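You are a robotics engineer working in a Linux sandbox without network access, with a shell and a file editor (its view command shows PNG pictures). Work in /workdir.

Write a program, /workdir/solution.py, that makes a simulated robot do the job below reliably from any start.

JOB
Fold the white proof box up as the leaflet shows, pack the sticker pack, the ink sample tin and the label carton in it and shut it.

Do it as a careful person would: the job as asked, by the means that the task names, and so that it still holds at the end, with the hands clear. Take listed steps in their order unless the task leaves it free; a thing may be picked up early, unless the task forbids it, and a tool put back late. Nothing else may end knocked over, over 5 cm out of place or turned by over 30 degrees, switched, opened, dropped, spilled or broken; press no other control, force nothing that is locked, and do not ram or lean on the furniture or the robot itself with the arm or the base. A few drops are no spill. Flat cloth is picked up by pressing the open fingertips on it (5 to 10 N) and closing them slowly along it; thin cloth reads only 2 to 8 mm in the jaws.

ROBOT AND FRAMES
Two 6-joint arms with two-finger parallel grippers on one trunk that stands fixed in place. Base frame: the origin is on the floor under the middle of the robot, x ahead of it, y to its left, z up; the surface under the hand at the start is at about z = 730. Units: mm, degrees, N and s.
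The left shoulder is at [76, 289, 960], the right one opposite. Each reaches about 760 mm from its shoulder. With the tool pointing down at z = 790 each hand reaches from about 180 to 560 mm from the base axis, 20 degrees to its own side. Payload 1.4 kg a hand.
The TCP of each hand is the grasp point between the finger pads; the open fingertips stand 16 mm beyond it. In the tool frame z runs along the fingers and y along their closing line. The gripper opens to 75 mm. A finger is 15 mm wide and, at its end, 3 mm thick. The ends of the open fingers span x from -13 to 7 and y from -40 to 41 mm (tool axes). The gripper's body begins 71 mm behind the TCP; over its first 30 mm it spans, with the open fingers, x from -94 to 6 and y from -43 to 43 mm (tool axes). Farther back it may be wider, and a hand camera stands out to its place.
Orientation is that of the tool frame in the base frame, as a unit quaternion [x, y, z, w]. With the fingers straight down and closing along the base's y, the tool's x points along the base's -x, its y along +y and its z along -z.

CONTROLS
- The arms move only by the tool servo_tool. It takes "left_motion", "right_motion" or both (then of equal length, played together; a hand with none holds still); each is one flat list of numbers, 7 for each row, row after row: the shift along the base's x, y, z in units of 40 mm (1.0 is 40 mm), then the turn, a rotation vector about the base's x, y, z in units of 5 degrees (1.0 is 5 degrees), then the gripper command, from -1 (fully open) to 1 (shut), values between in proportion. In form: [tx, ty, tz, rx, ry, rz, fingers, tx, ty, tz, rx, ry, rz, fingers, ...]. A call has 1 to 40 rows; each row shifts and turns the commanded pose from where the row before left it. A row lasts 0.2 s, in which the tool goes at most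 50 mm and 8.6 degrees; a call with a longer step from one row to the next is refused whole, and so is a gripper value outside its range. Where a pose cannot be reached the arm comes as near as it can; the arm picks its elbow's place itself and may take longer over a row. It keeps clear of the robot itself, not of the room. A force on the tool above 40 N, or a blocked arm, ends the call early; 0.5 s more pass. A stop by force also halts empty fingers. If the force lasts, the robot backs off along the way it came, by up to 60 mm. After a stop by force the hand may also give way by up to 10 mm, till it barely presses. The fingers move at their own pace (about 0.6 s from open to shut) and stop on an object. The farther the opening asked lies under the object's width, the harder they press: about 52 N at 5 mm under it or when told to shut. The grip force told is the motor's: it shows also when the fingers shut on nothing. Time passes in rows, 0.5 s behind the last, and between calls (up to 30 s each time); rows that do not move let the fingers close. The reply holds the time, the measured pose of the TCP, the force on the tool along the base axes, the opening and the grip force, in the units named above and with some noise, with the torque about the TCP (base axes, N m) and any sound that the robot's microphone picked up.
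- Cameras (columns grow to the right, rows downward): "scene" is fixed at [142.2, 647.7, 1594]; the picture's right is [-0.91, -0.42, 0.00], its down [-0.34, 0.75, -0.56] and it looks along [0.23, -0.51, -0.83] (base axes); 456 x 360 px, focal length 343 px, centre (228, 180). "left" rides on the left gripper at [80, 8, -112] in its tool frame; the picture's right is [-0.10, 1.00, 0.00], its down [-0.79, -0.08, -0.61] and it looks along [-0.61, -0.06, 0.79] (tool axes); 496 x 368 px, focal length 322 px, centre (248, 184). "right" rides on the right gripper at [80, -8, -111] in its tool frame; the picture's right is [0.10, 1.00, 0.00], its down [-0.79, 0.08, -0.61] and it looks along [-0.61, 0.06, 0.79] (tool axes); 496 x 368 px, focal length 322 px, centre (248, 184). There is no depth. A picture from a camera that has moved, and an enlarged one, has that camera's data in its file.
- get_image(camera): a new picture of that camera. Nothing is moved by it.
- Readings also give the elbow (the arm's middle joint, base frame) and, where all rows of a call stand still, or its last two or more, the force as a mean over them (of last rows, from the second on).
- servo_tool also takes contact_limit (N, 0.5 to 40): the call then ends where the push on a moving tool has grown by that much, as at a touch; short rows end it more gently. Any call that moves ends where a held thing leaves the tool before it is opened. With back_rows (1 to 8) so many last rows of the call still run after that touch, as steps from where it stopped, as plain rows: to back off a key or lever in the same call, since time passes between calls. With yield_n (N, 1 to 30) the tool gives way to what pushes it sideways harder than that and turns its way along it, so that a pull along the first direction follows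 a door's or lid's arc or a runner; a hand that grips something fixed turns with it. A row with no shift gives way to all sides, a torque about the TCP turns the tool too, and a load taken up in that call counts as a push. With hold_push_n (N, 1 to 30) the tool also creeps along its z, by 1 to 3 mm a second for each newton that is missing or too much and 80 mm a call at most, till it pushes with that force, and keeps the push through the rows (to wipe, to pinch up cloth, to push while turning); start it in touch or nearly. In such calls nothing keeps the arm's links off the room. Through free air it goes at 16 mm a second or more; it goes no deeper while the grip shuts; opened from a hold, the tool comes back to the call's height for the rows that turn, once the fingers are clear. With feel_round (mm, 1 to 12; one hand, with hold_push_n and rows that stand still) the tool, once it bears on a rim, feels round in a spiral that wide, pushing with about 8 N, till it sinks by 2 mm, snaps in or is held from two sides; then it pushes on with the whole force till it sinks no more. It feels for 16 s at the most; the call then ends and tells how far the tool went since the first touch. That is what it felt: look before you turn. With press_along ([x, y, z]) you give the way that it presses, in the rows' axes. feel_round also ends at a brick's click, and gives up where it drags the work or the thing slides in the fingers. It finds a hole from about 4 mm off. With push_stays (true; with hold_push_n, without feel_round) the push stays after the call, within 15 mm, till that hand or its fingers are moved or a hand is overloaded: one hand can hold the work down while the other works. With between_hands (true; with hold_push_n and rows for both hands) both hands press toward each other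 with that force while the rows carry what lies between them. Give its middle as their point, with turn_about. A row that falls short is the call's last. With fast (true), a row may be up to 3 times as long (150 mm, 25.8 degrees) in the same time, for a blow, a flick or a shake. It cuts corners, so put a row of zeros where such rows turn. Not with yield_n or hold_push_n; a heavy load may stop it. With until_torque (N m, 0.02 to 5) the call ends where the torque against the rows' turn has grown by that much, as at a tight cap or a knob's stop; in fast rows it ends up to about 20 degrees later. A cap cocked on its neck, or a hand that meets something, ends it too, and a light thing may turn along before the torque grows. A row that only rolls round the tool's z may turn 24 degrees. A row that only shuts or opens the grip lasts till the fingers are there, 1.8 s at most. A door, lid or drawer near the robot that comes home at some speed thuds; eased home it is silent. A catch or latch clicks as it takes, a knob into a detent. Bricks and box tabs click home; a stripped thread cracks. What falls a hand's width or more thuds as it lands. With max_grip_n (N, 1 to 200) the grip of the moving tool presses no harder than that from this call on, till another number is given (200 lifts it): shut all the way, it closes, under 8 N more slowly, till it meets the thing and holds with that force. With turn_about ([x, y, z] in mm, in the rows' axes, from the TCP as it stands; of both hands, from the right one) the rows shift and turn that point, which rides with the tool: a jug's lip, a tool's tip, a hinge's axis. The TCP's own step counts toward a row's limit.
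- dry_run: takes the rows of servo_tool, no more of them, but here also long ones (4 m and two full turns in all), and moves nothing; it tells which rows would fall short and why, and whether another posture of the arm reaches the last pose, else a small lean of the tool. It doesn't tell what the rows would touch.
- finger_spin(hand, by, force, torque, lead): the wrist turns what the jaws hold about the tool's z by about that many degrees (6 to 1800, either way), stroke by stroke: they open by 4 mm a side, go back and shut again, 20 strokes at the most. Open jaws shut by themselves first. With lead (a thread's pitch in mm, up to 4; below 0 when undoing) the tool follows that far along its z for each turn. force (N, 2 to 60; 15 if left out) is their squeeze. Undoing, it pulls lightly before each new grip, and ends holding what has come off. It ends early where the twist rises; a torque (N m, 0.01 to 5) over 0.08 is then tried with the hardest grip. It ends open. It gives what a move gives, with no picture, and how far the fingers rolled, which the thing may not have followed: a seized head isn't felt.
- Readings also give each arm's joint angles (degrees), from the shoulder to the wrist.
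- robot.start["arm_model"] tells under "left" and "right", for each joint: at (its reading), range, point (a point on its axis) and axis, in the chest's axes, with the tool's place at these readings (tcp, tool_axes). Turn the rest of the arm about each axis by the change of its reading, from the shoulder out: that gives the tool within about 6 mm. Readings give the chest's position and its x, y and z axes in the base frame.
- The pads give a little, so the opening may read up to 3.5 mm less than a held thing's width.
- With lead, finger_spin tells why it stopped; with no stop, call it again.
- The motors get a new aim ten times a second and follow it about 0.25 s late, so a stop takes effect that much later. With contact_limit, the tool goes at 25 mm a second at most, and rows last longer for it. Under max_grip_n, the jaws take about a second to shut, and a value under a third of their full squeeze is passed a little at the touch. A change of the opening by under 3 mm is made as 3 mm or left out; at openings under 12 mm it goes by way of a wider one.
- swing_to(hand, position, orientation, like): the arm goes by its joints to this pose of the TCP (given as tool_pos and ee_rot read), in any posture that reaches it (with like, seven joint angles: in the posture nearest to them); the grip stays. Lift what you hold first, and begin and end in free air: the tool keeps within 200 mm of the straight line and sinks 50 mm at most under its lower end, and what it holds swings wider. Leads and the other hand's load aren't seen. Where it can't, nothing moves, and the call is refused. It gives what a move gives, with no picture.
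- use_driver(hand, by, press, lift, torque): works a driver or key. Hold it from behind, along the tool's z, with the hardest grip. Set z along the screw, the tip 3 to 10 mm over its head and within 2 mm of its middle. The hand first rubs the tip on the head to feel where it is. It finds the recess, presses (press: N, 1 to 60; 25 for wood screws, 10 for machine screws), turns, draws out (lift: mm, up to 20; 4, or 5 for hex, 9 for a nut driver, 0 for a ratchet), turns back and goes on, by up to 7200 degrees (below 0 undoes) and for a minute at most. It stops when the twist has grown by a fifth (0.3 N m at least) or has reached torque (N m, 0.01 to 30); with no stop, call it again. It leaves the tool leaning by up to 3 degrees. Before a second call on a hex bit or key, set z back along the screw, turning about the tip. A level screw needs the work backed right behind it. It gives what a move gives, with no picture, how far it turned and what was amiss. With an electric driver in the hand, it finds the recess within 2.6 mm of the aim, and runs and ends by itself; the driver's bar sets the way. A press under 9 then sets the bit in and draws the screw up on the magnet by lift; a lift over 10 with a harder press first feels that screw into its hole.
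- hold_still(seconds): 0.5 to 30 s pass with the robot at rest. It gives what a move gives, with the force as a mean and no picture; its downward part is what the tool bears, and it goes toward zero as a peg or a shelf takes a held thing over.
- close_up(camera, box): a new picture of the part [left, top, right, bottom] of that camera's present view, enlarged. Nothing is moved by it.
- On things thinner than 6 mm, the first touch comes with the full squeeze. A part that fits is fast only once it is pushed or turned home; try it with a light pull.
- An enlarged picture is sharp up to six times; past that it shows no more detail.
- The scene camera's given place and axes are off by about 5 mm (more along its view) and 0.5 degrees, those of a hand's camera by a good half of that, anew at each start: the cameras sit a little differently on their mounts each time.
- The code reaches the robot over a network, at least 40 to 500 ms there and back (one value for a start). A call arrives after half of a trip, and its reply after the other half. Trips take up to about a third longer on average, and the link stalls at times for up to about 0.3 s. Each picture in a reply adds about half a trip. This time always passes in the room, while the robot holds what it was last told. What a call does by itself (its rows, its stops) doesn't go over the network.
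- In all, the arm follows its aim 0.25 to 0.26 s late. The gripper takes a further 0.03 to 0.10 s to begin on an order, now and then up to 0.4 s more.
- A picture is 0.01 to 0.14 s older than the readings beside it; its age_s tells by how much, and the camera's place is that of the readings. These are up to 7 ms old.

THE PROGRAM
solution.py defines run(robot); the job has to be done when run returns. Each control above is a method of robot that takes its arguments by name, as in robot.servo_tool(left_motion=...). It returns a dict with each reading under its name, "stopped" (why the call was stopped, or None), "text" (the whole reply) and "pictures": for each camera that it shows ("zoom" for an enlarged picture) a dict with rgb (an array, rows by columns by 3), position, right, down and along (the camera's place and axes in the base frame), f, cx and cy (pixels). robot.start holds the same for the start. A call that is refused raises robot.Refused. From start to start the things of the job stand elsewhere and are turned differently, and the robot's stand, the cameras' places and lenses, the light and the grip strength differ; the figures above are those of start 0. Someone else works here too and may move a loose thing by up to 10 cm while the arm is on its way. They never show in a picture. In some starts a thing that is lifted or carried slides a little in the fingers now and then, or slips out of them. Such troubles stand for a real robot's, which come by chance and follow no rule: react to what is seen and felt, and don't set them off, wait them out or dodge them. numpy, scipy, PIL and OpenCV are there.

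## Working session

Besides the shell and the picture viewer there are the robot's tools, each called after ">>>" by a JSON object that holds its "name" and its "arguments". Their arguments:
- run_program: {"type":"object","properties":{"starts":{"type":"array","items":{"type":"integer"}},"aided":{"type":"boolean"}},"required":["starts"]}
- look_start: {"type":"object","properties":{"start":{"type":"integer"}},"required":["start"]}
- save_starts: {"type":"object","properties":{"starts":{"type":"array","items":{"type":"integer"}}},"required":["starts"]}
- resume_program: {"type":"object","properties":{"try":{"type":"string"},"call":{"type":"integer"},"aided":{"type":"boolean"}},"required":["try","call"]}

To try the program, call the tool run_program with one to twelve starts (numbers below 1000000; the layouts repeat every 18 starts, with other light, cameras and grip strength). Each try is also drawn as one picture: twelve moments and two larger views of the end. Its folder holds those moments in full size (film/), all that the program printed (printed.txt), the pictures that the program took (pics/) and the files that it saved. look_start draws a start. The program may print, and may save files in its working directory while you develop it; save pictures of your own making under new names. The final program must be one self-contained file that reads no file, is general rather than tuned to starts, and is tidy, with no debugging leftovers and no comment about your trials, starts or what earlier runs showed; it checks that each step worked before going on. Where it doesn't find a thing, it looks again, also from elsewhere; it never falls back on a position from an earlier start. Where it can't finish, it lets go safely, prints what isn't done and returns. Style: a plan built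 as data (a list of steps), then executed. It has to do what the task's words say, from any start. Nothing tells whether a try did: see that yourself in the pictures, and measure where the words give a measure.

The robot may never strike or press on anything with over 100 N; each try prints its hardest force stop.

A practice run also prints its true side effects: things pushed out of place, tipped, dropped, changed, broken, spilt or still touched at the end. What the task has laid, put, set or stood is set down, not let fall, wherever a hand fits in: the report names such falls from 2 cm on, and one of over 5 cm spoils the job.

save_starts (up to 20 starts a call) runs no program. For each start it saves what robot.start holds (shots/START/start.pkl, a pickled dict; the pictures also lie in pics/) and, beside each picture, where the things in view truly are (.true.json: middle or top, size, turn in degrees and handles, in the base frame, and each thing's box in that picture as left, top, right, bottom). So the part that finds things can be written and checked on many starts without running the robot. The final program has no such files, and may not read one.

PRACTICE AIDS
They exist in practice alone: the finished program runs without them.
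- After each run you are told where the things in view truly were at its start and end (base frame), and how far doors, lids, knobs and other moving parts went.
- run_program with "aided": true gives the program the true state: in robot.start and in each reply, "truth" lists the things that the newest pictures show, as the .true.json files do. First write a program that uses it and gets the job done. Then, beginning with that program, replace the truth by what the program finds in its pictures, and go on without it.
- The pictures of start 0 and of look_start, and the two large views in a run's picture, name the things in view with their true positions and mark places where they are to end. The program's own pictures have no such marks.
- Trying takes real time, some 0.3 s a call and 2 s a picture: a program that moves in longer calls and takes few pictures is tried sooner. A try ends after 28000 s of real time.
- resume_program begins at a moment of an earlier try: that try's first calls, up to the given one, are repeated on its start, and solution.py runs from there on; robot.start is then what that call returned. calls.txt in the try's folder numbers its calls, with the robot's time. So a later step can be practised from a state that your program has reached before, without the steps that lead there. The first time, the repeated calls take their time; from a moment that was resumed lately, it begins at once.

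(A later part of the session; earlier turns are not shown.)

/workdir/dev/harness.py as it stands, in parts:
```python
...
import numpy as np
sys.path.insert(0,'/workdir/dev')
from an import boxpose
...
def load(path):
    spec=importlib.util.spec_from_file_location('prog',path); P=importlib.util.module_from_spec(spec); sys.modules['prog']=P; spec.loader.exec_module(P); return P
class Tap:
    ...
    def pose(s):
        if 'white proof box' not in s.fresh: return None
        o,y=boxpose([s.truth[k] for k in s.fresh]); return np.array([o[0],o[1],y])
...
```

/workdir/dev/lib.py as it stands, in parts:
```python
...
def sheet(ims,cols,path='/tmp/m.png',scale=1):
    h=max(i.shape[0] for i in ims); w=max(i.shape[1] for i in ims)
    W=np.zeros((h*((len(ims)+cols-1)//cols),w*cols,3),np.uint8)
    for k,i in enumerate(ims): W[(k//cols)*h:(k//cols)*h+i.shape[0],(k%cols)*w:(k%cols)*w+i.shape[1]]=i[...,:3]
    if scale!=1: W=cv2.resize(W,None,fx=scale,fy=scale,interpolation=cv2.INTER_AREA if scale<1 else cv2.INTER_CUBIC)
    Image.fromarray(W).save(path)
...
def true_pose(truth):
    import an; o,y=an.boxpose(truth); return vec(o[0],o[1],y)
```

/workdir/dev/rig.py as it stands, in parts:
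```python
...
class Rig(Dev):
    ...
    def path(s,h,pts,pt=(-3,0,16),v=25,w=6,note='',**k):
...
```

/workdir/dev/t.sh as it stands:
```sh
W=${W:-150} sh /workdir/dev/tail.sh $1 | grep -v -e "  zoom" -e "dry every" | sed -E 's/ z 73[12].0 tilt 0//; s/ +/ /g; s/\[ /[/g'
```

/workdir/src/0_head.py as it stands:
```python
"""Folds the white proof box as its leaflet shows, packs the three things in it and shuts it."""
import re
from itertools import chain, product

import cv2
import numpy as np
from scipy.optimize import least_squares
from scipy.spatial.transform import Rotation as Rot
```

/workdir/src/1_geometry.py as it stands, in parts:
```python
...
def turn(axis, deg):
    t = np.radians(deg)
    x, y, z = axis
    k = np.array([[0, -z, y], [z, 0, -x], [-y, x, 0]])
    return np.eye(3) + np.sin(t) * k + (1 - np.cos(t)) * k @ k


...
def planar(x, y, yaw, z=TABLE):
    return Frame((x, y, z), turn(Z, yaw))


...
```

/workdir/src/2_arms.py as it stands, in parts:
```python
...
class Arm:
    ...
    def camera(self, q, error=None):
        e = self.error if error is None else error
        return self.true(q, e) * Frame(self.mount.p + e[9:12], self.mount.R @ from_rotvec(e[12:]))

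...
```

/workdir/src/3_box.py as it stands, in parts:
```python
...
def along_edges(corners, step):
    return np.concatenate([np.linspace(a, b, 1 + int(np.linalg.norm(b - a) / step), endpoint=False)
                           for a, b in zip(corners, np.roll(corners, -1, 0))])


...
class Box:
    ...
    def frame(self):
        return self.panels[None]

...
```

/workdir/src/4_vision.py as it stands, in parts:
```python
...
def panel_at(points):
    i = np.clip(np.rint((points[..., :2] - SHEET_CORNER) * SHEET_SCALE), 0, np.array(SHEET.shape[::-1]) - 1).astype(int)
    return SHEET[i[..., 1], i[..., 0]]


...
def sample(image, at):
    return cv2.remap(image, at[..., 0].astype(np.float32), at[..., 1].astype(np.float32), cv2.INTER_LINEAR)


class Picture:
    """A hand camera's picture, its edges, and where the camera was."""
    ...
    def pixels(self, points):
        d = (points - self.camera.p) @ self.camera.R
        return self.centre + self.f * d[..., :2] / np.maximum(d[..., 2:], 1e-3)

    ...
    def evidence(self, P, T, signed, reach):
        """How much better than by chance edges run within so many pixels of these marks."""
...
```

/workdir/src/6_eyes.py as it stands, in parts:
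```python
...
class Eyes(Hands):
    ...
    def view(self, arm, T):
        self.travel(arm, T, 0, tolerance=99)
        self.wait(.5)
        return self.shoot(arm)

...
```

```bash
cd /workdir; grep -c dry runs/074*/log.txt | tr '\n' ' '; grep -h dry runs/074_start[08]/log.txt | sed -E 's/row [0-9, ]+\(//; s/[0-9.]+/N/g' | cut -c1-100 | sort | uniq -c; cat >> dev/lib.py <<'E'
def load_run(d,before=10**9):
    """arms and pictures of a recorded run, with the last calibration"""
    d=glob.glob(f'/workdir/runs/{d}*')[0]; s=d.split('start')[1]; rec=pickle.load(open(d+'/rec.pkl','rb'))
    st=pickle.load(open((glob.glob(d+'/start.pkl')+glob.glob(f'/workdir/runs/*_start{s}/start.pkl'))[0],'rb'))
    arms={h:Arm(st,h) for h in('left','right')}
    for h in arms: arms[h].error=rec[-1]['err'][h]
    for x in rec:
        if x['cam'] in arms and x['n']<before:
            a=arms[x['cam']]; a.q=x['q'][x['cam']]; x['p']=Picture(a,x['pic'])
    return arms,rec,st
E
cat > /tmp/t4.py <<'E'
import sys; sys.path.insert(0,'/workdir/dev')
from lib import *
import warnings; warnings.simplefilter('ignore')
ims=[]
G=np.stack(np.meshgrid(np.arange(850,80,-2.5),np.arange(760,-560,-2.5),[TABLE],indexing='ij'),-1)[:,:,0]
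for s in (0,1,2,3,4,5,7,8):
    arms,rec,st=load_run(f'074_start{s}'); A=[]
    for x in rec:
        p=x['p']; q=np.clip(p.pixels(G),-9,999); im=sample(p.rgb,q).astype(np.float32); im[sample(p.clear,q)<.99]=np.nan; A.append(im)
    M=np.nan_to_num(np.nanmedian(A,0)).astype(np.uint8); cv2.putText(M,str(s),(4,24),0,.8,(255,255,0),2); ims.append(M)
sheet(ims,3)
E
python3 /tmp/t4.py
```

```text
runs/074_start0/log.txt:5 runs/074_start1/log.txt:0 runs/074_start2/log.txt:0 runs/074_start3/log.txt:0 runs/074_start4/log.txt:0 runs/074_start5/log.txt:0 runs/074_start6/log.txt:0 runs/074_start7/log.txt:0 runs/074_start8/log.txt:0       5     dry left hand would fall short: row N: the arm would meet the robot's body; short by N mm and N 
```

View /tmp/m.png

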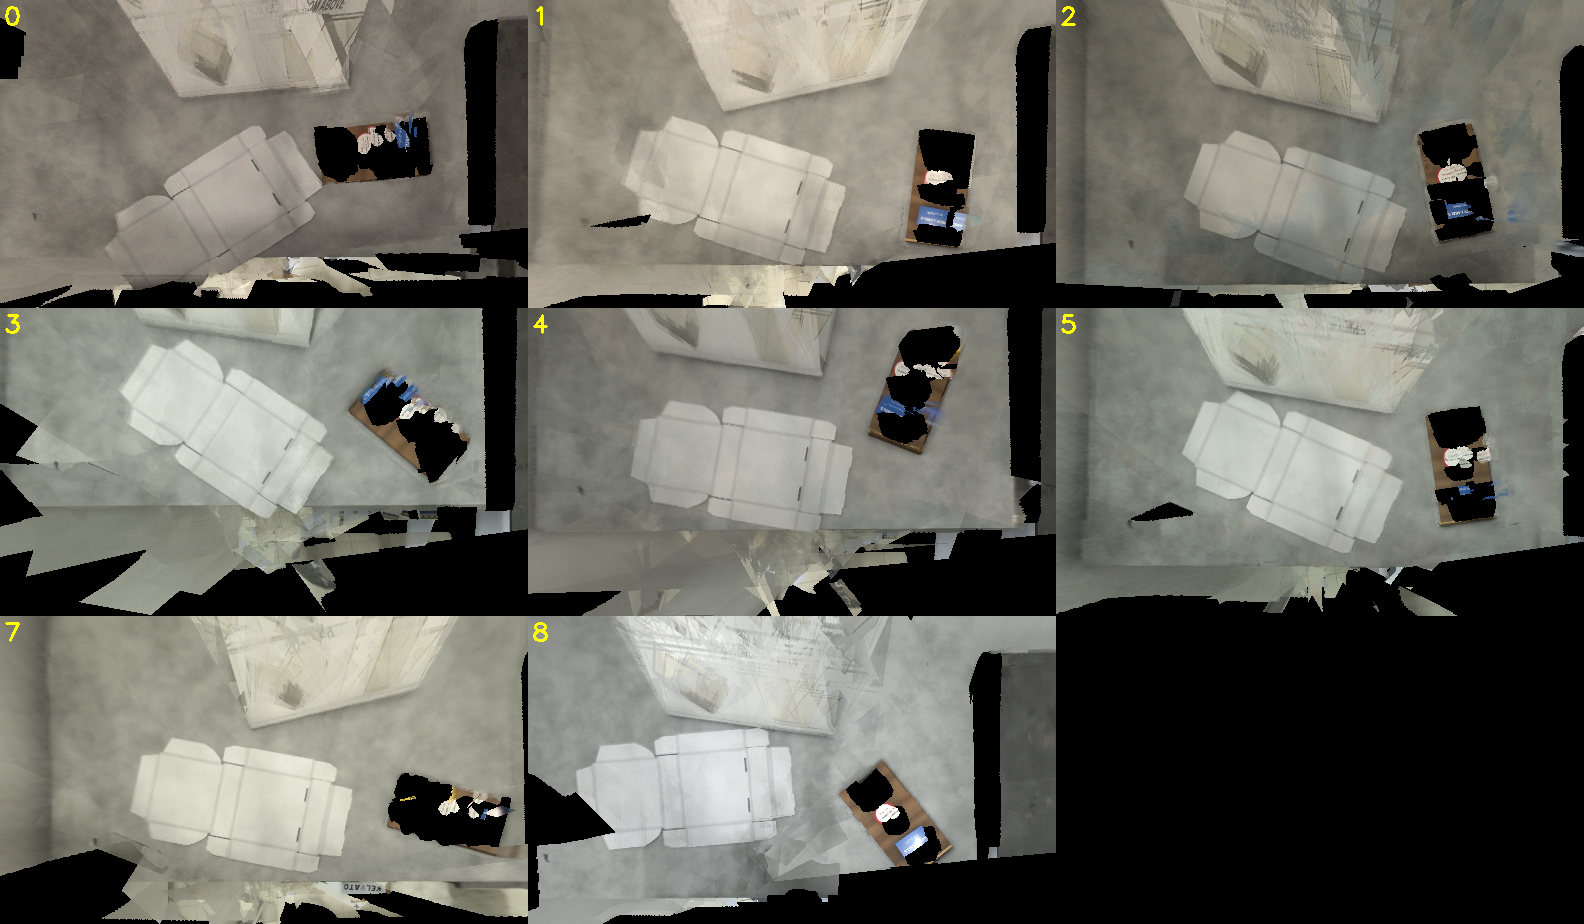

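```bash
cd /workdir; cat > /tmp/t5.py <<'E'
import sys; sys.path.insert(0,'/workdir/dev')
from lib import *
ims=[]
for s,i in ((0,2),(0,3),(8,3),(7,3),(4,2),(3,3)):
    arms,rec,st=load_run(f'074_start{s}'); im=rec[i]['pic']['rgb'].copy(); cv2.putText(im,f'{s}/{i}',(4,24),0,.8,(255,255,0),2); ims.append(im)
sheet(ims,3)
E
python3 /tmp/t5.py
```

```text
(no output)
```

View /tmp/m.png

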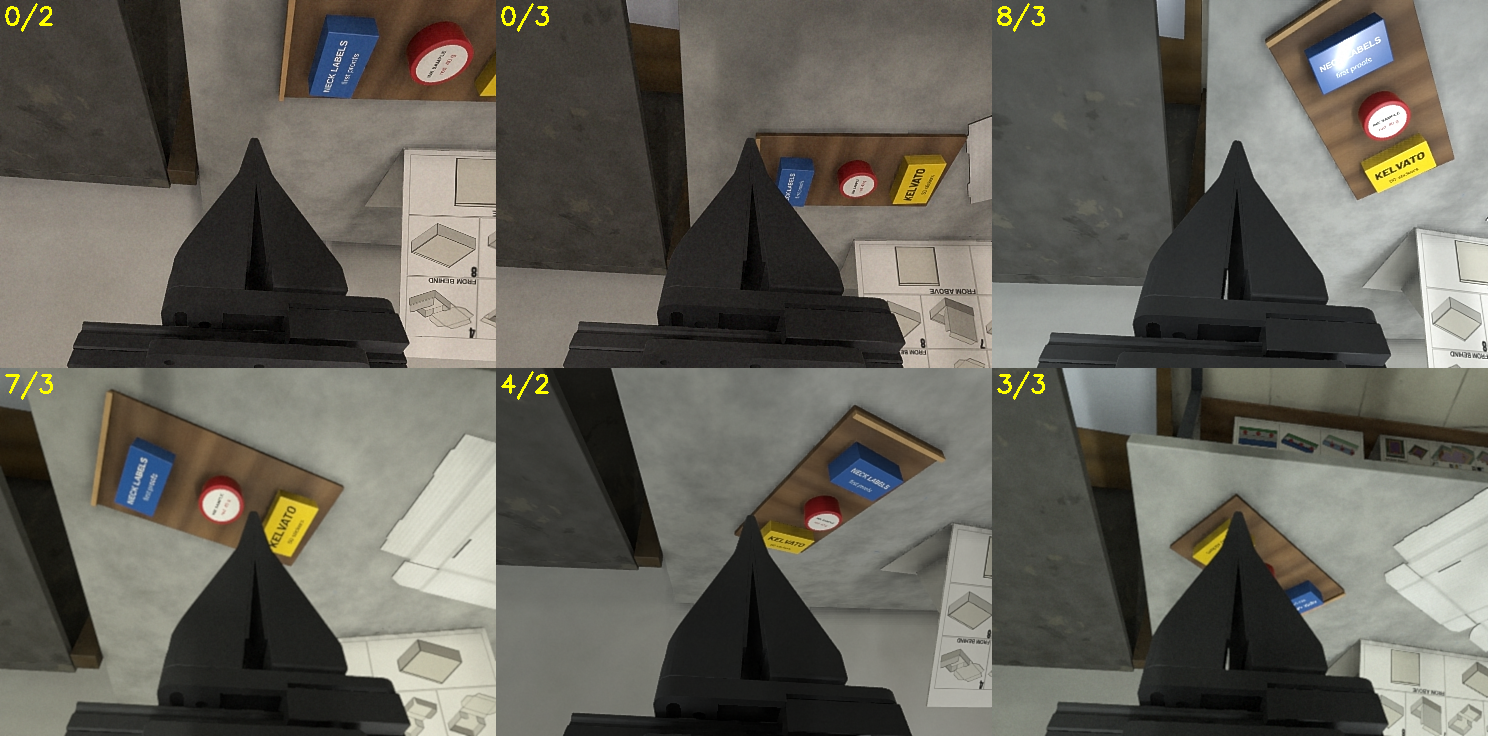

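```bash
cd /workdir; cat > src/4b_survey.py <<'E'
# ---------------------------------------------------------------- seeing the table and what stands on it

BOARD_FLOOR, BOARD_RIM = TABLE + 9, TABLE + 15
LEAFLET_HEIGHT, LEAFLET_LEAN = 270, 14
ITEMS = {  # length, width (0: round), height, hue, least saturation, place in the box
    'sticker pack': ((80, 50, 20), (41, 70), .55, (-34, 28)),
    'ink sample tin': ((52, 0, 28), (-25, 8), .55, (44, 26)),
    'label carton': ((75, 45, 26), (195, 245), .35, (10, -31)),
}


def edge_profile(pictures, points, tangent, signed, skip):
    """For each of these points on the table: how many pictures show an edge through it."""
    score = sum(picture.evidence(points[..., None, :], tangent, np.array(signed), 3) for picture in pictures)
    return np.where(skip(points), 0, score)


def near_blank(box, points):
    local = box.frame().inv()(points)
    return np.any([panel_at(local + 8 * vec(cos(a), sin(a), 0)) != 255 for a in range(0, 360, 45)], axis=0)


def table_edge(box, pictures):
    """How far ahead of the robot the table begins."""
    rated = []
    for slant in np.linspace(-.016, .016, 5):
        x, y = np.meshgrid(np.arange(100, box.pose[0] - 60, 1.5), np.arange(-350, 560, 8.), indexing='ij')
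        points = np.dstack([x + slant * (y - 200), y, 0 * x + TABLE])
        rated += zip(edge_profile(pictures, points, Y, False, lambda P: near_blank(box, P)).sum(1), x[:, 0])
    score, x = max(rated)
    return x if score > 40 else None


def leaflet_points(box, pictures):
    """Points on the face of the leaflet, which stands behind the blank and leans back."""
    rated = []
    for yaw in np.arange(-30, 30.1, .75):
        along = turn(Z, yaw) @ Y
        lines = vec(0, 100, TABLE) + np.arange(box.pose[0] + 110, 860, 2.)[:, None, None] * X + np.arange(-440, 440, 10.)[:, None] * along
        profile = edge_profile(pictures, lines, along, True, lambda P: near_blank(box, P))
        best = uniform_filter1d(profile, 36, axis=1).max(1).argmax()
        rated.append((uniform_filter1d(profile[best], 36).max(), yaw, lines[best], profile[best]))
    score, yaw, line, profile = max(rated, key=lambda r: r[0])
    if score < 1:
        return None
    total = np.cumsum(profile - .15 * score)
    first, last = np.unravel_index(np.triu(total - total[:, None]).argmax(), (len(total),) * 2)
    up = turn(Z, yaw) @ vec(sin(LEAFLET_LEAN), 0, cos(LEAFLET_LEAN))
    return np.concatenate([line[max(first - 1, 0):last + 4:3] + h * up for h in np.arange(0, LEAFLET_HEIGHT + 1, 30)])


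def colours(picture):
    """Hue, saturation and value, with the camera's colour cast taken out."""
    rgb = picture.rgb.astype(np.float32)
    cast = np.median(rgb[picture.clear > 0], axis=0)
    return cv2.split(cv2.cvtColor(cv2.GaussianBlur(rgb / cast, (0, 0), .8), cv2.COLOR_RGB2HSV))


def largest_blob(mask):
    outlines = cv2.findContours(np.uint8(mask), cv2.RETR_EXTERNAL, cv2.CHAIN_APPROX_NONE)[0]
    return max(outlines, key=cv2.contourArea)[:, 0] if outlines else np.zeros((0, 2), int)


def board_points(pictures, edge):
    """Points round the board on which the things lie."""
    grid = np.dstack(np.meshgrid(np.arange(edge - 20, 900, 3), np.arange(-600, 700, 3), BOARD_FLOOR))
    votes = 0
    for picture in pictures:
        _, saturation, value = colours(picture)
        votes = votes + sample(np.float32(np.where(saturation > .33, 1, -1) * (value > .4) * (value < 9)), np.clip(picture.pixels(grid), -9, 999))
    blob = largest_blob(cv2.morphologyEx(np.uint8(votes > 0), cv2.MORPH_OPEN, np.ones((5, 5))))
    if len(blob) < 120:
        return None
    corners = cv2.boxPoints(cv2.minAreaRect(np.float32(grid[blob[:, 1], blob[:, 0], :2])))
    return np.insert(along_edges(corners.astype(float), 15), 2, BOARD_RIM, axis=1)


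def item_corners(name, pose, floor):
    length, width, height = ITEMS[name][0]
    ring = [(a * length / 2, b * width / 2) for a, b in ((1, 1), (-1, 1), (-1, -1), (1, -1))] if width else [
        (length / 2 * cos(a), length / 2 * sin(a)) for a in range(0, 360, 15)]
    return planar(*pose, floor)([(*corner, z) for z in (height, 0) for corner in ring])


def find_item(name, picture, floor):
    """An item's pose from its coloured outline, and by how many millimetres that outline misses; None if it is not in view."""
    (length, _, height), (low, high), least, _ = ITEMS[name]
    hue, saturation, value = colours(picture)
    mask = cv2.morphologyEx(np.uint8(((hue - low) % 360 < high - low) & (saturation > least) & (value > .2)), cv2.MORPH_OPEN, np.ones((2, 2)))
    rim = largest_blob(cv2.morphologyEx(mask, cv2.MORPH_CLOSE, np.ones((7, 7)))) - .5
    if len(rim) < 50:
        return None
    ways = np.array([(cos(a), sin(a)) for a in range(0, 360, 15)]).T
    extent = (rim @ ways).max(0) + .4
    ray = picture.camera.R @ np.r_[((rim.min(0) + rim.max(0)) / 2 - picture.centre) / picture.f, 1]
    depth = (floor + height / 2 - picture.camera.p[2]) / min(ray[2], -.1)

    def misfit(pose):
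        return ((picture.pixels(item_corners(name, pose, floor)) @ ways).max(0) - extent) * depth / picture.f
    fit = min((least_squares(misfit, np.r_[(picture.camera.p + depth * ray)[:2], yaw], loss='soft_l1') for yaw in (0, 45, 90, 135)), key=lambda fit: fit.cost)
    return fit.x, np.abs(fit.fun).mean()
E
sed -i 's/^from scipy.optimize/from scipy.ndimage import uniform_filter1d\nfrom scipy.optimize/' src/0_head.py; mv src/4_vision.py src/4a_vision.py
cat > /tmp/t6.py <<'E'
import sys; sys.path.insert(0,'/workdir/dev')
from lib import *
import warnings; warnings.simplefilter('ignore')
ims=[]
G=np.stack(np.meshgrid(np.arange(850,80,-2.5),np.arange(760,-560,-2.5),[TABLE],indexing='ij'),-1)[:,:,0]
for r in sys.argv[1:]:
    arms,rec,st=load_run(r); pics=[x['p'] for x in rec]; box=Box(rec[-1]['pose']); t=time.time()
    e=table_edge(box,pics); t1=time.time(); l=leaflet_points(box,pics); t2=time.time(); b=board_points(pics,e); t3=time.time()
    tr={}
    for x in rec: tr.update({k['name']:k for k in x['truth']})
    off=box.pose-true_pose(list(tr.values())); print(r,'edge',e,'times %.1f %.1f %.1f'%(t1-t,t2-t1,t3-t2),'off',off)
    for name in ITEMS:
        out=[f for p in pics for f in [find_item(name,p,BOARD_FLOOR)] if f]; out.sort(key=lambda f:f[1])
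        T=(box.frame()*planar(*true_pose(list(tr.values()))).inv())(tr[name]['centre'])
        print('   ',name[:5],*['%s %.1f %.2f;'%(f[0][:2]-T[:2],(f[0][2]-tr[name]['yaw']-off[2]+90)%180-90,f[1]) for f in out[:4]],len(out))
    A=[]
    for p in pics:
        q=np.clip(p.pixels(G),-9,999); im=sample(p.rgb,q).astype(np.float32); im[im.max(2)<50]=np.nan; A.append(im)
    M=np.nan_to_num(np.nanmedian(A,0)).astype(np.uint8); cv2.putText(M,r[9:],(4,24),0,.8,(255,255,0),2)
    for P in np.r_[l[l[:,2]<731],b,[(e,y,0) for y in range(-500,700,40)]]: cv2.circle(M,(int((760-P[1])/2.5),int((850-P[0])/2.5)),2,(255,0,0),-1)
    ims.append(M)
sheet(ims,3)
E
python3 /tmp/t6.py 074_start{0,1,2,3,4,5,7,8,6}
```

```text
074_start0 edge 206.5 times 1.9 5.4 0.2 off [ 7.9 -2.7  0.1]
    stick [-0.2  4.1] -2.0 0.89; [-2.6 -2.4] -0.2 0.94; [-11.5  -8.5] 2.5 1.54; [ -6.9 -10.8] -58.3 5.91; 8
    ink s [-2.1 -1.5] 87.4 1.41; [-11.9  -6.2] 58.5 2.06; [ 4.7 -0.8] -67.1 2.35; [-10.5  -5.4] -51.0 2.42; 6
    label [-0.8 -0.9] -2.5 1.45; [ 7.3 -3.1] -12.0 1.50; [1.6 7. ] -1.4 1.56; [-10.   -2.3] 2.3 2.16; 5
074_start1 edge 188.5 times 1.4 6.3 0.3 off [-11.5  -5.3  -0.5]
    stick [-0.4 -2.2] -0.1 1.06; [2.  1.6] 1.6 1.31; [2.1 7.2] 1.8 1.91; [-2.6  8.3] 2.7 2.67; 6
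    ink s [3.6 7.3] -21.5 3.44; [ 2.6 -2.4] -85.7 3.47; [2.4 2.6] 46.2 7.40; [15.2  3.6] 11.8 7.94; 6
    label [ 4.5 -3. ] 0.6 2.26; [4.7 6.9] 4.5 2.34; [20.  -4.4] 20.2 18.65; 3
074_start2 edge 139.0 times 1.6 7.5 0.3 off [-10.9   0.1   0.2]
    stick [-0.9 -0.7] -0.3 0.79; [-0.5  6.6] 0.4 1.23; [-6.9 -4.3] -0.8 1.50; [-0.   0.2] -2.4 1.69; 12
    ink s [0.2 5.7] 79.1 1.80; [-2.7 -3.5] 75.7 2.58; [ 2.  -2.3] -86.8 3.33; [-2.6 -7.8] 73.3 4.12; 10
    label [1.8 5.9] 0.5 1.95; [-1.  -3.3] -0.8 2.17; [ 0.1 -4.1] -3.7 3.52; [  1.8 -13.4] -17.4 6.18; 6
074_start3 edge 358.0 times 1.8 4.2 0.3 off [6.9 1.6 0.2]
    stick [-0.5 -0.8] 1.3 0.66; [2.7 4.2] -5.8 1.47; [ 3.4 -0.1] -4.2 1.51; [4.1 9.5] 0.0 1.90; 9
    ink s [-0.8 -1. ] -73.6 2.42; [5.2 0.4] -3.9 2.60; [5.7 8.1] -46.9 4.45; [5.4 0.4] -86.6 4.88; 9
    label [8.8 0.7] 1.4 1.68; [-1.1 -5.4] -6.8 1.77; [5.  0.6] 2.0 1.79; [4.  3.2] 2.7 2.18; 11
074_start4 edge 296.5 times 1.7 5.1 0.3 off [-3.8  4.8  0.6]
    stick [-1.   4.7] -1.0 2.30; [3.5 2.2] 25.0 2.46; [-2.3  1.6] 16.9 2.48; [0.6 0.8] 5.3 2.79; 9
    ink s [0.1 0.5] 0.3 2.25; [-2.  2.] 80.6 2.43; [-1.3  4.8] -68.9 2.55; [ 4.  -1.8] 59.6 3.00; 10
    label [-0.7  2.3] -2.3 1.53; [ 3.8 -2.9] 2.6 1.75; [ 2.6 -0.2] 0.4 1.78; [-1.3 -2.7] 5.7 1.97; 14
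074_start5 edge 206.5 times 1.6 5.7 0.3 off [ 4.5 -3.8 -0.5]
    stick [ 2.3 -6.5] 0.7 1.11; [ 2.  -1.4] 2.4 1.26; [  0.2 -13.7] -0.2 1.61; [-4.5 -3.3] 0.7 1.70; 12
    ink s [ 3.4 -1.4] 84.1 1.78; [-1.8 -3.1] -50.9 1.93; [2.4 5.8] -4.8 2.60; [ 1.4 -7. ] 1.7 2.77; 13
    label [  2.  -10.5] 1.0 1.70; [ 1.4 -7.1] 0.3 1.83; [ 1.6 -2.2] 1.2 2.24; [3.4 6.9] 4.0 2.29; 8
074_start7 edge 188.5 times 1.5 6.3 0.3 off [-13.    0.8   0.3]
    stick [1.3 0.2] -1.7 0.72; [2.6 6.3] 0.9 1.10; [3.5 3.5] -1.1 1.25; [4.6 2.1] -1.6 1.43; 12
    ink s [1.2 0.7] 75.5 2.92; [2.7 7.1] 77.7 3.05; [4.5 0.2] -4.5 3.10; [4.4 2.6] -23.1 6.88; 6
    label [2.3 1.3] 0.7 1.86; [-13.7  -4.4] -61.9 16.41; [ 62.5 -15. ] -41.5 19.09; 3
074_start8 edge 148.0 times 1.3 4.4 0.2 off [-5.2 -1.6  0.2]
    stick [5.7 1.3] 1.0 1.60; [7.1 2.8] -0.5 2.20; [ 9.2 -8.1] 42.1 10.30; [ 42.9 -20.7] -83.4 19.25; 5
    ink s [7.3 9.3] -13.4 1.19; [6.1 1.8] 34.2 2.39; 2
    label [6.9 1. ] -0.1 1.54; [7.4 8.5] 0.1 1.79; 2
074_start6 edge 151.0 times 1.2 4.8 0.2 off [ 0.9 -1.   0.6]
    stick [17.  -7.8] -1.7 0.62; [-0.4  0.8] 0.1 0.73; [3.6 0.2] -0.7 0.80; [0.2 2.3] 1.4 0.95; 9
    ink s [0.5 0.7] 73.6 1.77; [0.3 3.9] 1.0 2.59; [ 19.9 -15.6] -53.6 2.81; [ 5.3 -1.7] 0.5 2.98; 9
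    label [ 6.6 -4. ] -17.9 1.88; [3.1 8.3] -3.7 2.28; [1.4 2.3] -1.1 2.35; [0.7 4.5] -11.6 2.98; 9
```

View /tmp/m.png

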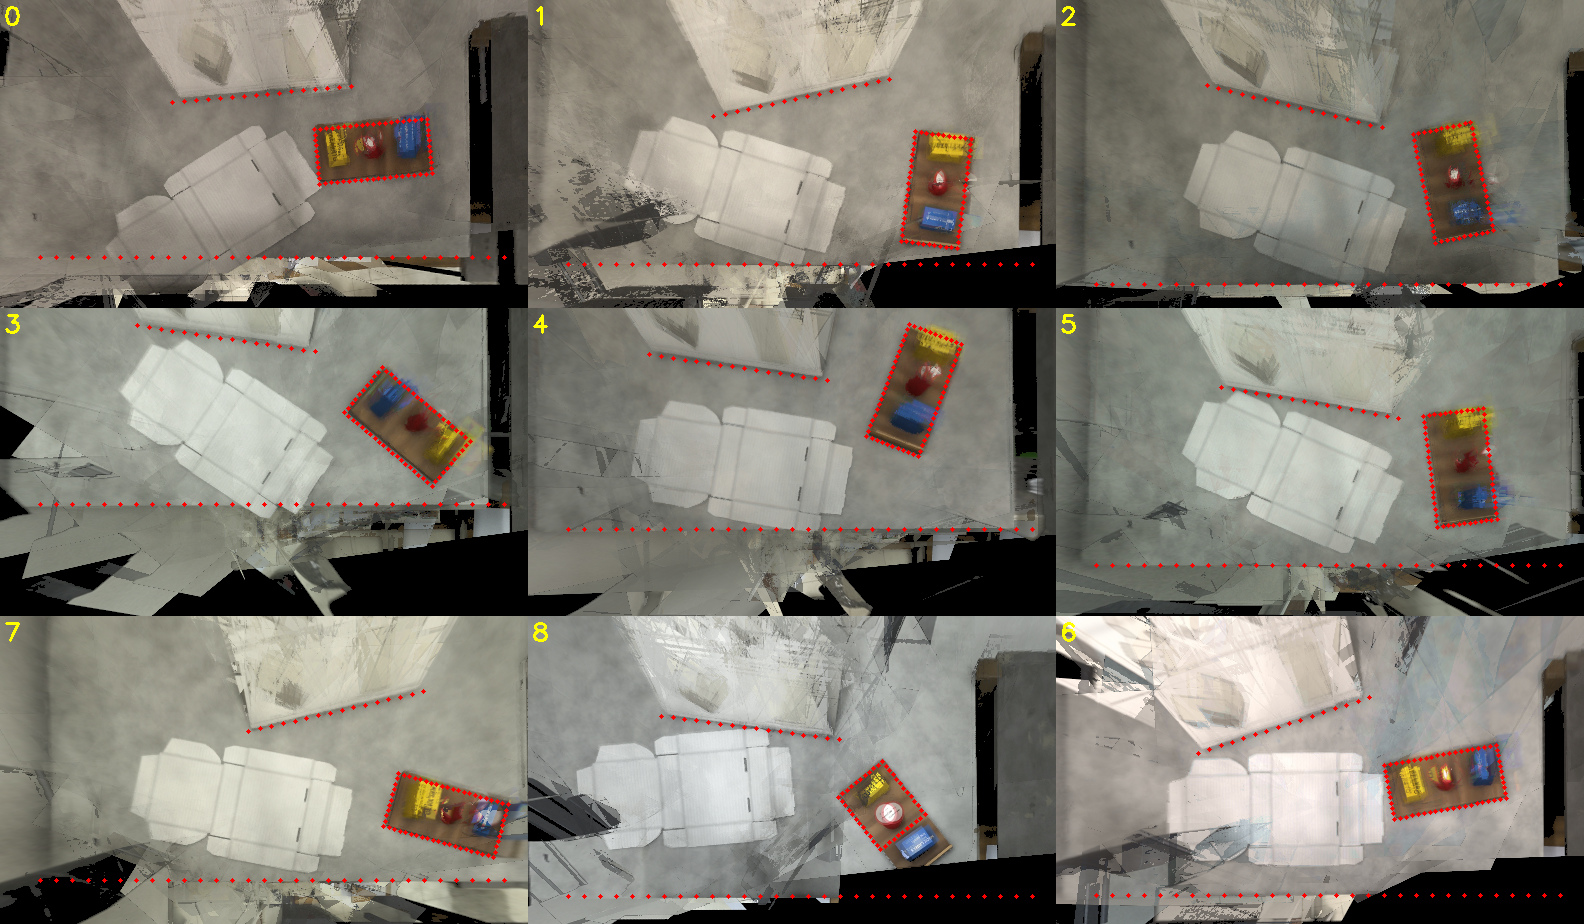

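```bash
cd /workdir; cat > /tmp/t7.py <<'E'
import sys; sys.path.insert(0,'/workdir/dev')
from lib import *
ims=[]
for r in ('074_start1','074_start3','074_start7','074_start8','074_start2'):
    arms,rec,st=load_run(r); pics=[x['p'] for x in rec]
    for name in ITEMS:
        out=sorted([(f[1],i,f[0]) for i,p in enumerate(pics) for f in [find_item(name,p,BOARD_FLOOR)] if f],key=lambda f:f[0])[0]
        p=pics[out[1]]; q=p.pixels(item_corners(name,out[2],BOARD_FLOOR)); c=np.int32(q.mean(0))
        im=cv2.getRectSubPix(np.ascontiguousarray(p.rgb),(100,100),tuple(map(float,c))); im=cv2.resize(im,None,fx=3,fy=3,interpolation=cv2.INTER_CUBIC)
        for k in (q-c+50)*3: cv2.circle(im,tuple(np.int32(k)),2,(0,255,0),-1)
        (length, _, height), (low, high), least, _ = ITEMS[name]; h,s,v=colours(p)
        m=cv2.getRectSubPix(np.uint8(((h - low) % 360 < high - low) & (s > least) & (v > .2))*255,(100,100),tuple(map(float,c)))
        cs=cv2.findContours(np.uint8(cv2.resize(m,None,fx=3,fy=3)>127),cv2.RETR_LIST,cv2.CHAIN_APPROX_NONE)[0]; cv2.drawContours(im,cs,-1,(255,0,255),1)
        ims.append(im)
sheet([ims[3*(k%5)+k//5] for k in range(15)],5)
E
python3 /tmp/t7.py
```

```text
(no output)
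```

View /tmp/m.png

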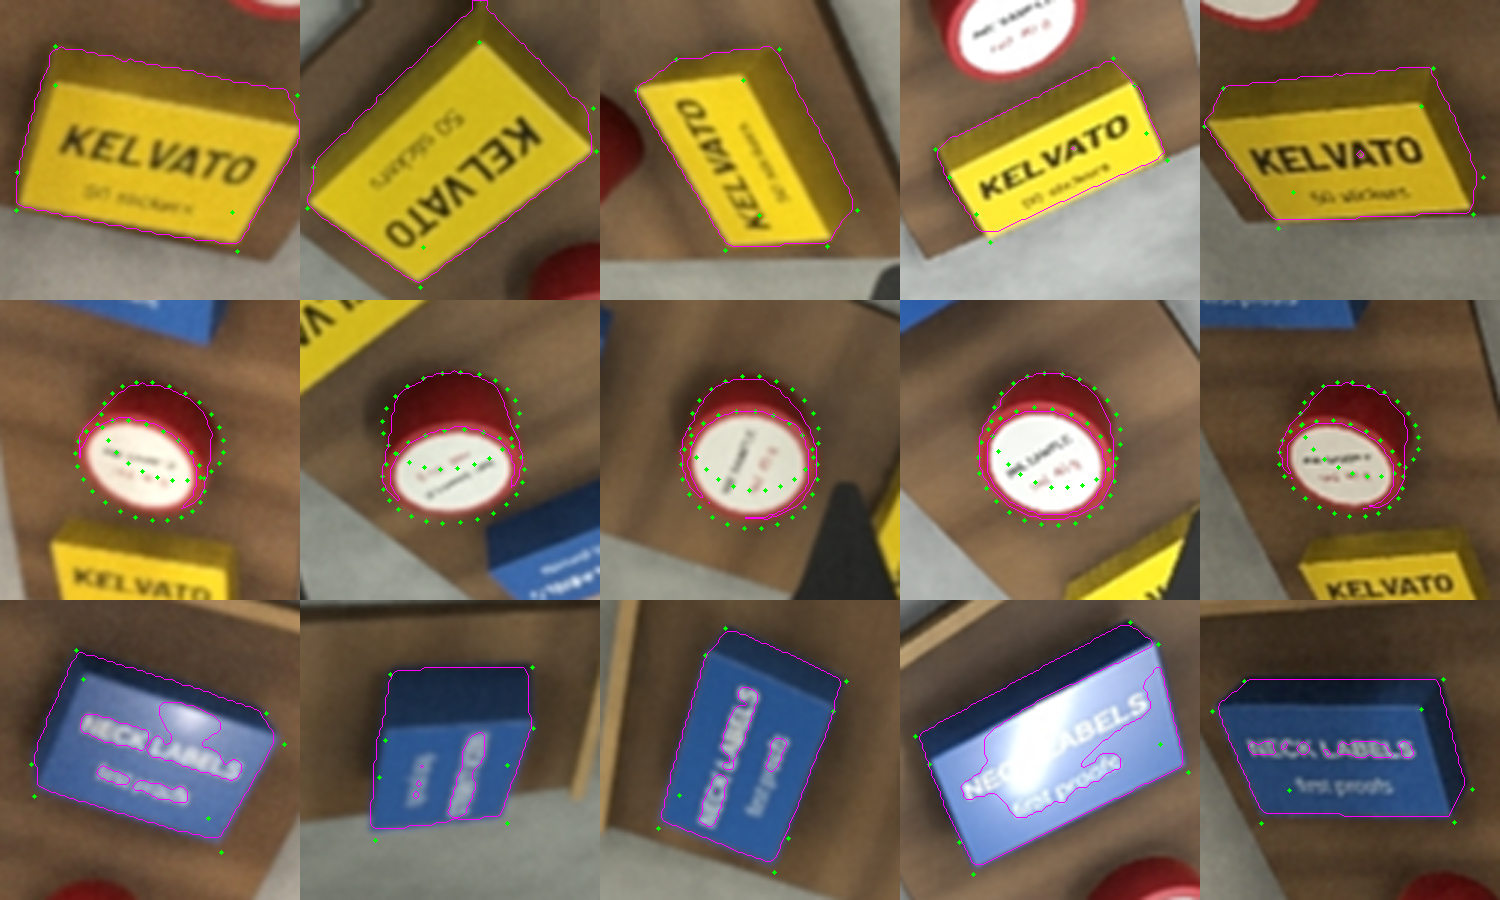

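```bash
cd /workdir; for r in 049 051; do echo "## $r"; cut -c1-150 runs/${r}_start13/log.txt | grep -v "dry every" | sed -E 's/ z 73[12].0 tilt 0//; s/ +/ /g; s/\[ /[/g'; done; python3 - <<'E'
import sys; sys.path.insert(0,'dev')
from an import *
import core
def L(r): return pickle.load(open(glob.glob(f'runs/{r:03d}*/rec.pkl')[0],'rb'))
ims=[]
for r,i in ((49,1),(49,2),(49,3),(49,4),(49,5),(49,6),(51,4),(51,6)):
    x=L(r)[i]; im=x['pic']['rgb'].copy(); cv2.putText(im,f'{r}/{i} {x["cam"]}',(4,24),0,.7,(255,255,0),2); ims.append(im)
sheet(ims,4,scale=.75)
E
```

```text
## 049
 choose 6.3 right (20, -1)
 94 5 w0 [101.7 -34.4 -0.2] w 0.0 sq 38.7 F [6.6 4.7 1. ] M [9. -21. -1.]
 90 22 w0 [92.1 -39. 21.4] w 0.0 sq 39.2 F [10.4 -1. 3.8] M [8. -13. -5.]
 72 41 w0 [67.9 -36.3 45.2] w 0.0 sq 38.9 F [0.7 -1.7 -1.3] M [4. 4. 0.]
 56 56 w0 [54.8 -35.3 58.1] w 0.0 sq 39.3 F [2.7 -2.5 -2. ] M [2. -13. -4.]
 39 68 w0 [37.5 -35.2 70.9] w 0.0 sq 39.2 F [1.5 1.1 -0.5] M [-3. -1. 2.]
 20 76 w0 [19.8 -33.9 77.5] w 0.0 sq 38.5 F [1.6 -0.8 -0.8] M [-2. -8. -1.]
 0 80 w0 [-5.3 -32.9 86.7] w 0.0 sq 38.8 F [0.7 0.6 2.6] M [2. 0. -5.]
 -14 78 w0 [-14.4 -34.4 81.1] w 0.0 sq 39.2 F [2.5 0.3 2.5] M [-3. 5. -2.]
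 -22 68 w0 [-26.8 -34.3 72.9] w 0.0 sq 38.4 F [0.9 1.1 5.7] M [-4. -4. 2.]
 pic0 [384.8 197.9 -9.5] LS=76 RS=80 FW=91 WT=12 IW=42 LFE=94 RFE=96 LBE=84 RBE=81
 -25 56 w50 [-30.6 -34.2 62.2] w 50.6 sq 1.9 F [1.3 -0.3 8.1] M [-3. 22. 1.]
 pic1 [384.8 197.9 -9.5] LS=77 RS=80 FW=91 WT=17 IW=60 LFE=98 RFE=95 LBE=84 RBE=81
 -25 45 w50 [-32.2 -33. 54.6] w 50.6 sq 1.8 F [1.3 -0.9 14.4] M [-10. 29. 8.]
 pic2 [384.8 197.9 -9.5] LS=79 RS=80 FW=92 WT=16 IW=74 LFE=100 RFE=102 LBE=84 RBE=81
 !! 192 right hand out of reach, approached as far as the arm can: row 1 (row 1: the arm would meet the robot's body; short by 4.0 mm and 1.0 degrees
 -22 34 w40 [-29. -35.1 47.2] w 39.7 sq 0.5 F [2.4 -1.6 22.5] M [-11. 32. 11.]
 pic3 [384.8 197.9 -9.5] LS=81 RS=81 FW=92 WT=16 IW=82 LFE=100 RFE=100 LBE=84 RBE=81
 !! 197 stopped in row 1 (right hand): the held thing left the tool; the commanded pose is now the measured one
 -17 26 w24 [-22.4 -28.4 7. ] w 24.3 sq 1.8 F [0.1 0.3 0.8] M [-3. 5. 0.]
 pic4 [382.9 194.9 -8.4] LS=87 RS=87 FW=90 WT=41 IW=120 LFE=90 RFE=90 LBE=84 RBE=81
 -9 20 w8 [-6.2 -35.7 17.2] w 9.9 sq 15.8 F [-1.1 1.7 -2.2] M [-2. -2. -4.]
 pic5 [378.2 190.8 -9. ] z 737.0 tilt 4 LS=88 RS=88 FW=90 WT=58 IW=121 BW=4 LFE=90 RFE=90 LBE=84 RBE=81
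 squeezed [2.1 -37.1 17.1] w 9.0 sq 52.0 F [-2.4 1.7 -3.3] M [-8. -23. -8.]
 pic6 [375.8 187.7 -9. ] z 738.0 tilt 3 LS=88 RS=88 FW=90 WT=60 IW=120 BW=3 LFE=90 RFE=90 LBE=84 RBE=81
== call 206 
 dry left hand would fall short: row 5, 6, 7, 8, 9, 10 (row 5: the arm would meet the other arm; short by 4.0 mm and 4.0 degrees; another posture of
 dry left hand would fall short: row 6, 7, 8, 9, 10 (row 6: the arm would meet the other arm; short by 25.0 mm and 23.0 degrees; another posture of 
 dry left hand would fall short: row 5, 6, 7, 8, 9, 10 (row 5: the arm would meet the other arm; short by 7.0 mm and 7.0 degrees; no clear posture r
 choose 6.9 left (120, -10, 10)
 press 8 [-4.8 55. 55.1] w 0.0 sq 40.1 F [0.9 1.7 9.7] M [-9. 2. 0.]
 pic7 [365. 193. -9.] z 738.0 tilt 4 LS=88 RS=88 FW=90 WT=60 IW=119 BW=1 LID=1 LFE=90 RFE=90 LBE=84 RBE=81
 press 16 [-5.3 54.7 52.5] w 0.0 sq 39.8 F [0.7 0.3 17.7] M [-5. -2. 4.]
 pic8 [365. 193. -9.] z 738.0 tilt 4 LS=88 RS=88 FW=90 WT=60 IW=119 BW=1 LID=1 LFE=90 RFE=90 LBE=84 RBE=81
 !! 222 left hand out of reach, approached as far as the arm can: row 2 (row 2: the arm would meet the other arm; short by 11.0 mm and 1.0 degrees)
 press 24 [-5.6 54.8 52.2] w 0.0 sq 40.3 F [2. 2.9 21.6] M [-11. 1. 3.]
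 pic9 [365. 193. -9.] z 738.0 tilt 4 LS=88 RS=88 FW=90 WT=60 IW=119 BW=1 LID=1 LFE=90 RFE=90 LBE=84 RBE=81
 !! 225 left hand out of reach, approached as far as the arm can: row 1 (row 1: the arm would meet the other arm; short by 39.0 mm and 7.0 degrees)
 press 30 [-5.6 54.8 52.2] w 0.0 sq 39.6 F [1.6 2.5 21.9] M [-14. 3. 6.]
 pic10 [365. 193. -9.] z 738.0 tilt 4 LS=88 RS=88 FW=90 WT=60 IW=119 BW=1 LID=1 LFE=90 RFE=90 LBE=84 RBE=81
 !! 228 left hand out of reach, approached as far as the arm can: row 1 (row 1: the arm would meet the other arm; short by 37.0 mm and 7.0 degrees)
 press 35 [-5.8 54.3 51.9] w 0.0 sq 40.5 F [1.1 2.5 21.2] M [-17. 4. 5.]
 pic11 [365. 193. -9.] z 738.0 tilt 4 LS=88 RS=88 FW=90 WT=60 IW=119 BW=1 LID=1 LFE=90 RFE=90 LBE=84 RBE=81
 pic12 [365. 193. -8.] z 737.0 tilt 4 LS=88 RS=88 FW=90 WT=60 IW=119 BW=1 LID=1 LFE=90 RFE=90 LBE=84 RBE=81
== call 232 
 !! 233 left hand out of reach, approached as far as the arm can: row 1 (row 1: the arm would meet the other arm; short by 28.0 mm and 6.0 degrees)
 pic13 [365. 193. -8.] z 737.0 tilt 4 LS=88 RS=88 FW=90 WT=60 IW=119 BW=1 LID=1 LFE=90 RFE=90 LBE=84 RBE=81
## 051
 pic0 [374. 184. -8.] z 739.0 tilt 3 LS=88 RS=88 FW=90 WT=60 IW=120 BW=2 LID=1 LFE=90 RFE=90 LBE=84 RBE=81
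 down [0.7 -31.2 5.2] w 9.0 sq 16.5 F [-5.2 2.7 3.5] M [-11. 9. -7.]
 pic1 [371. 179.8 -9.2] LS=88 RS=88 FW=90 WT=60 IW=120 LFE=90 RFE=90 LBE=84 RBE=81
 dry left hand would fall short: row 8, 9, 10 (row 8: joint 4 at its end (1 is at the shoulder); short by 24.0 mm and 22.0 degrees; no clear posture
 choose 12 left (120, -10, 20)
== call 217 
 press 12 [-6.7 73.4 50.5] w 0.0 sq 40.6 F [0.9 3.7 12.5] M [-5. -8. 1.]
 R [-2.4 -28.2 4.4] w 9.0 sq 16.8 F [-3.4 1.8 1.6] M [-11. 2. -3.]
 pic2 [370. 179. -9.] LS=88 RS=88 FW=90 WT=60 IW=119 LFE=90 RFE=90 LBE=84 RBE=81
 press 24 [-6.6 72.5 48.2] w 0.0 sq 40.3 F [1.3 2.6 23. ] M [-5. -12. 6.]
 R [-3.2 -27.9 5.2] w 9.0 sq 16.4 F [-3.5 2.2 2.6] M [-8. 6. -1.]
 pic3 [370. 179. -9.] LS=88 RS=88 FW=90 WT=61 IW=119 LFE=90 RFE=90 LBE=84 RBE=81
 press 30 [-7.5 70.8 45.7] w 0.0 sq 40.2 F [0.6 0.3 27.4] M [-7. -18. 12.]
 R [-3.1 -27.9 5.2] w 9.0 sq 16.5 F [-3.4 1.4 2.1] M [-9. 8. -3.]
 pic4 [370. 179. -9.] LS=88 RS=88 FW=90 WT=62 IW=117 LFE=90 RFE=90 LBE=84 RBE=81
 press 35 [-7.6 69.3 42.9] w 0.0 sq 39.8 F [-0.3 1.1 29.2] M [-9. -25. 6.]
 R [-2.5 -28.2 4.8] w 9.0 sq 17.0 F [-3.4 1.8 2.9] M [-9. -1. 1.]
 pic5 [370. 179. -9.] LS=88 RS=88 FW=90 WT=66 IW=114 LFE=90 RFE=90 LBE=84 RBE=81
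 !! 230 heard: click, click
 w 12 [-0.8 -28.1 4.4] w 12.2 sq 0.6 F [-1. 1.3 5.1] M [-7. -1. -3.]
 pic6 [370. 179. -9.] LS=89 RS=89 FW=90 WT=88 IW=92 LFE=90 RFE=90 LBE=84 RBE=81
 w 0 [-0.6 -28.2 4. ] w 8.6 sq 35.6 F [1.9 0.1 4.7] M [0. 5. 4.]
 pic7 [369. 179. -9.] LS=89 RS=89 FW=90 WT=89 IW=91 LFE=90 RFE=90 LBE=84 RBE=81
 w 14 [0.1 -27.7 4.8] w 13.8 sq 0.5 F [-3. 1. 5.3] M [-3. -7. -1.]
 pic8 [369. 179. -9.] LS=89 RS=89 FW=90 WT=90 IW=90 LFE=90 RFE=90 LBE=84 RBE=81
 w 0 [-0.5 -27.9 4. ] w 9.0 sq 33.8 F [-0.4 1.2 5.7] M [-10. 0. 6.]
 pic9 [369. 178. -8.] LS=89 RS=89 FW=90 WT=90 IW=90 LFE=90 RFE=90 LBE=84 RBE=81
 w 18 [3.1 -27.8 4.8] w 17.9 sq 0.1 F [-2. 1. 4.9] M [-3. 1. 3.]
 pic10 [369. 178. -8.] LS=89 RS=89 FW=90 WT=91 IW=90 LFE=90 RFE=90 LBE=84 RBE=81
 w 0 [0.8 -28.3 4.3] w 9.0 sq 33.2 F [2.4 0.2 3.5] M [1. 15. 9.]
 pic11 [368. 178. -8.] LS=89 RS=89 FW=90 WT=92 IW=89 LFE=90 RFE=90 LBE=84 RBE=81
== call 241 
```

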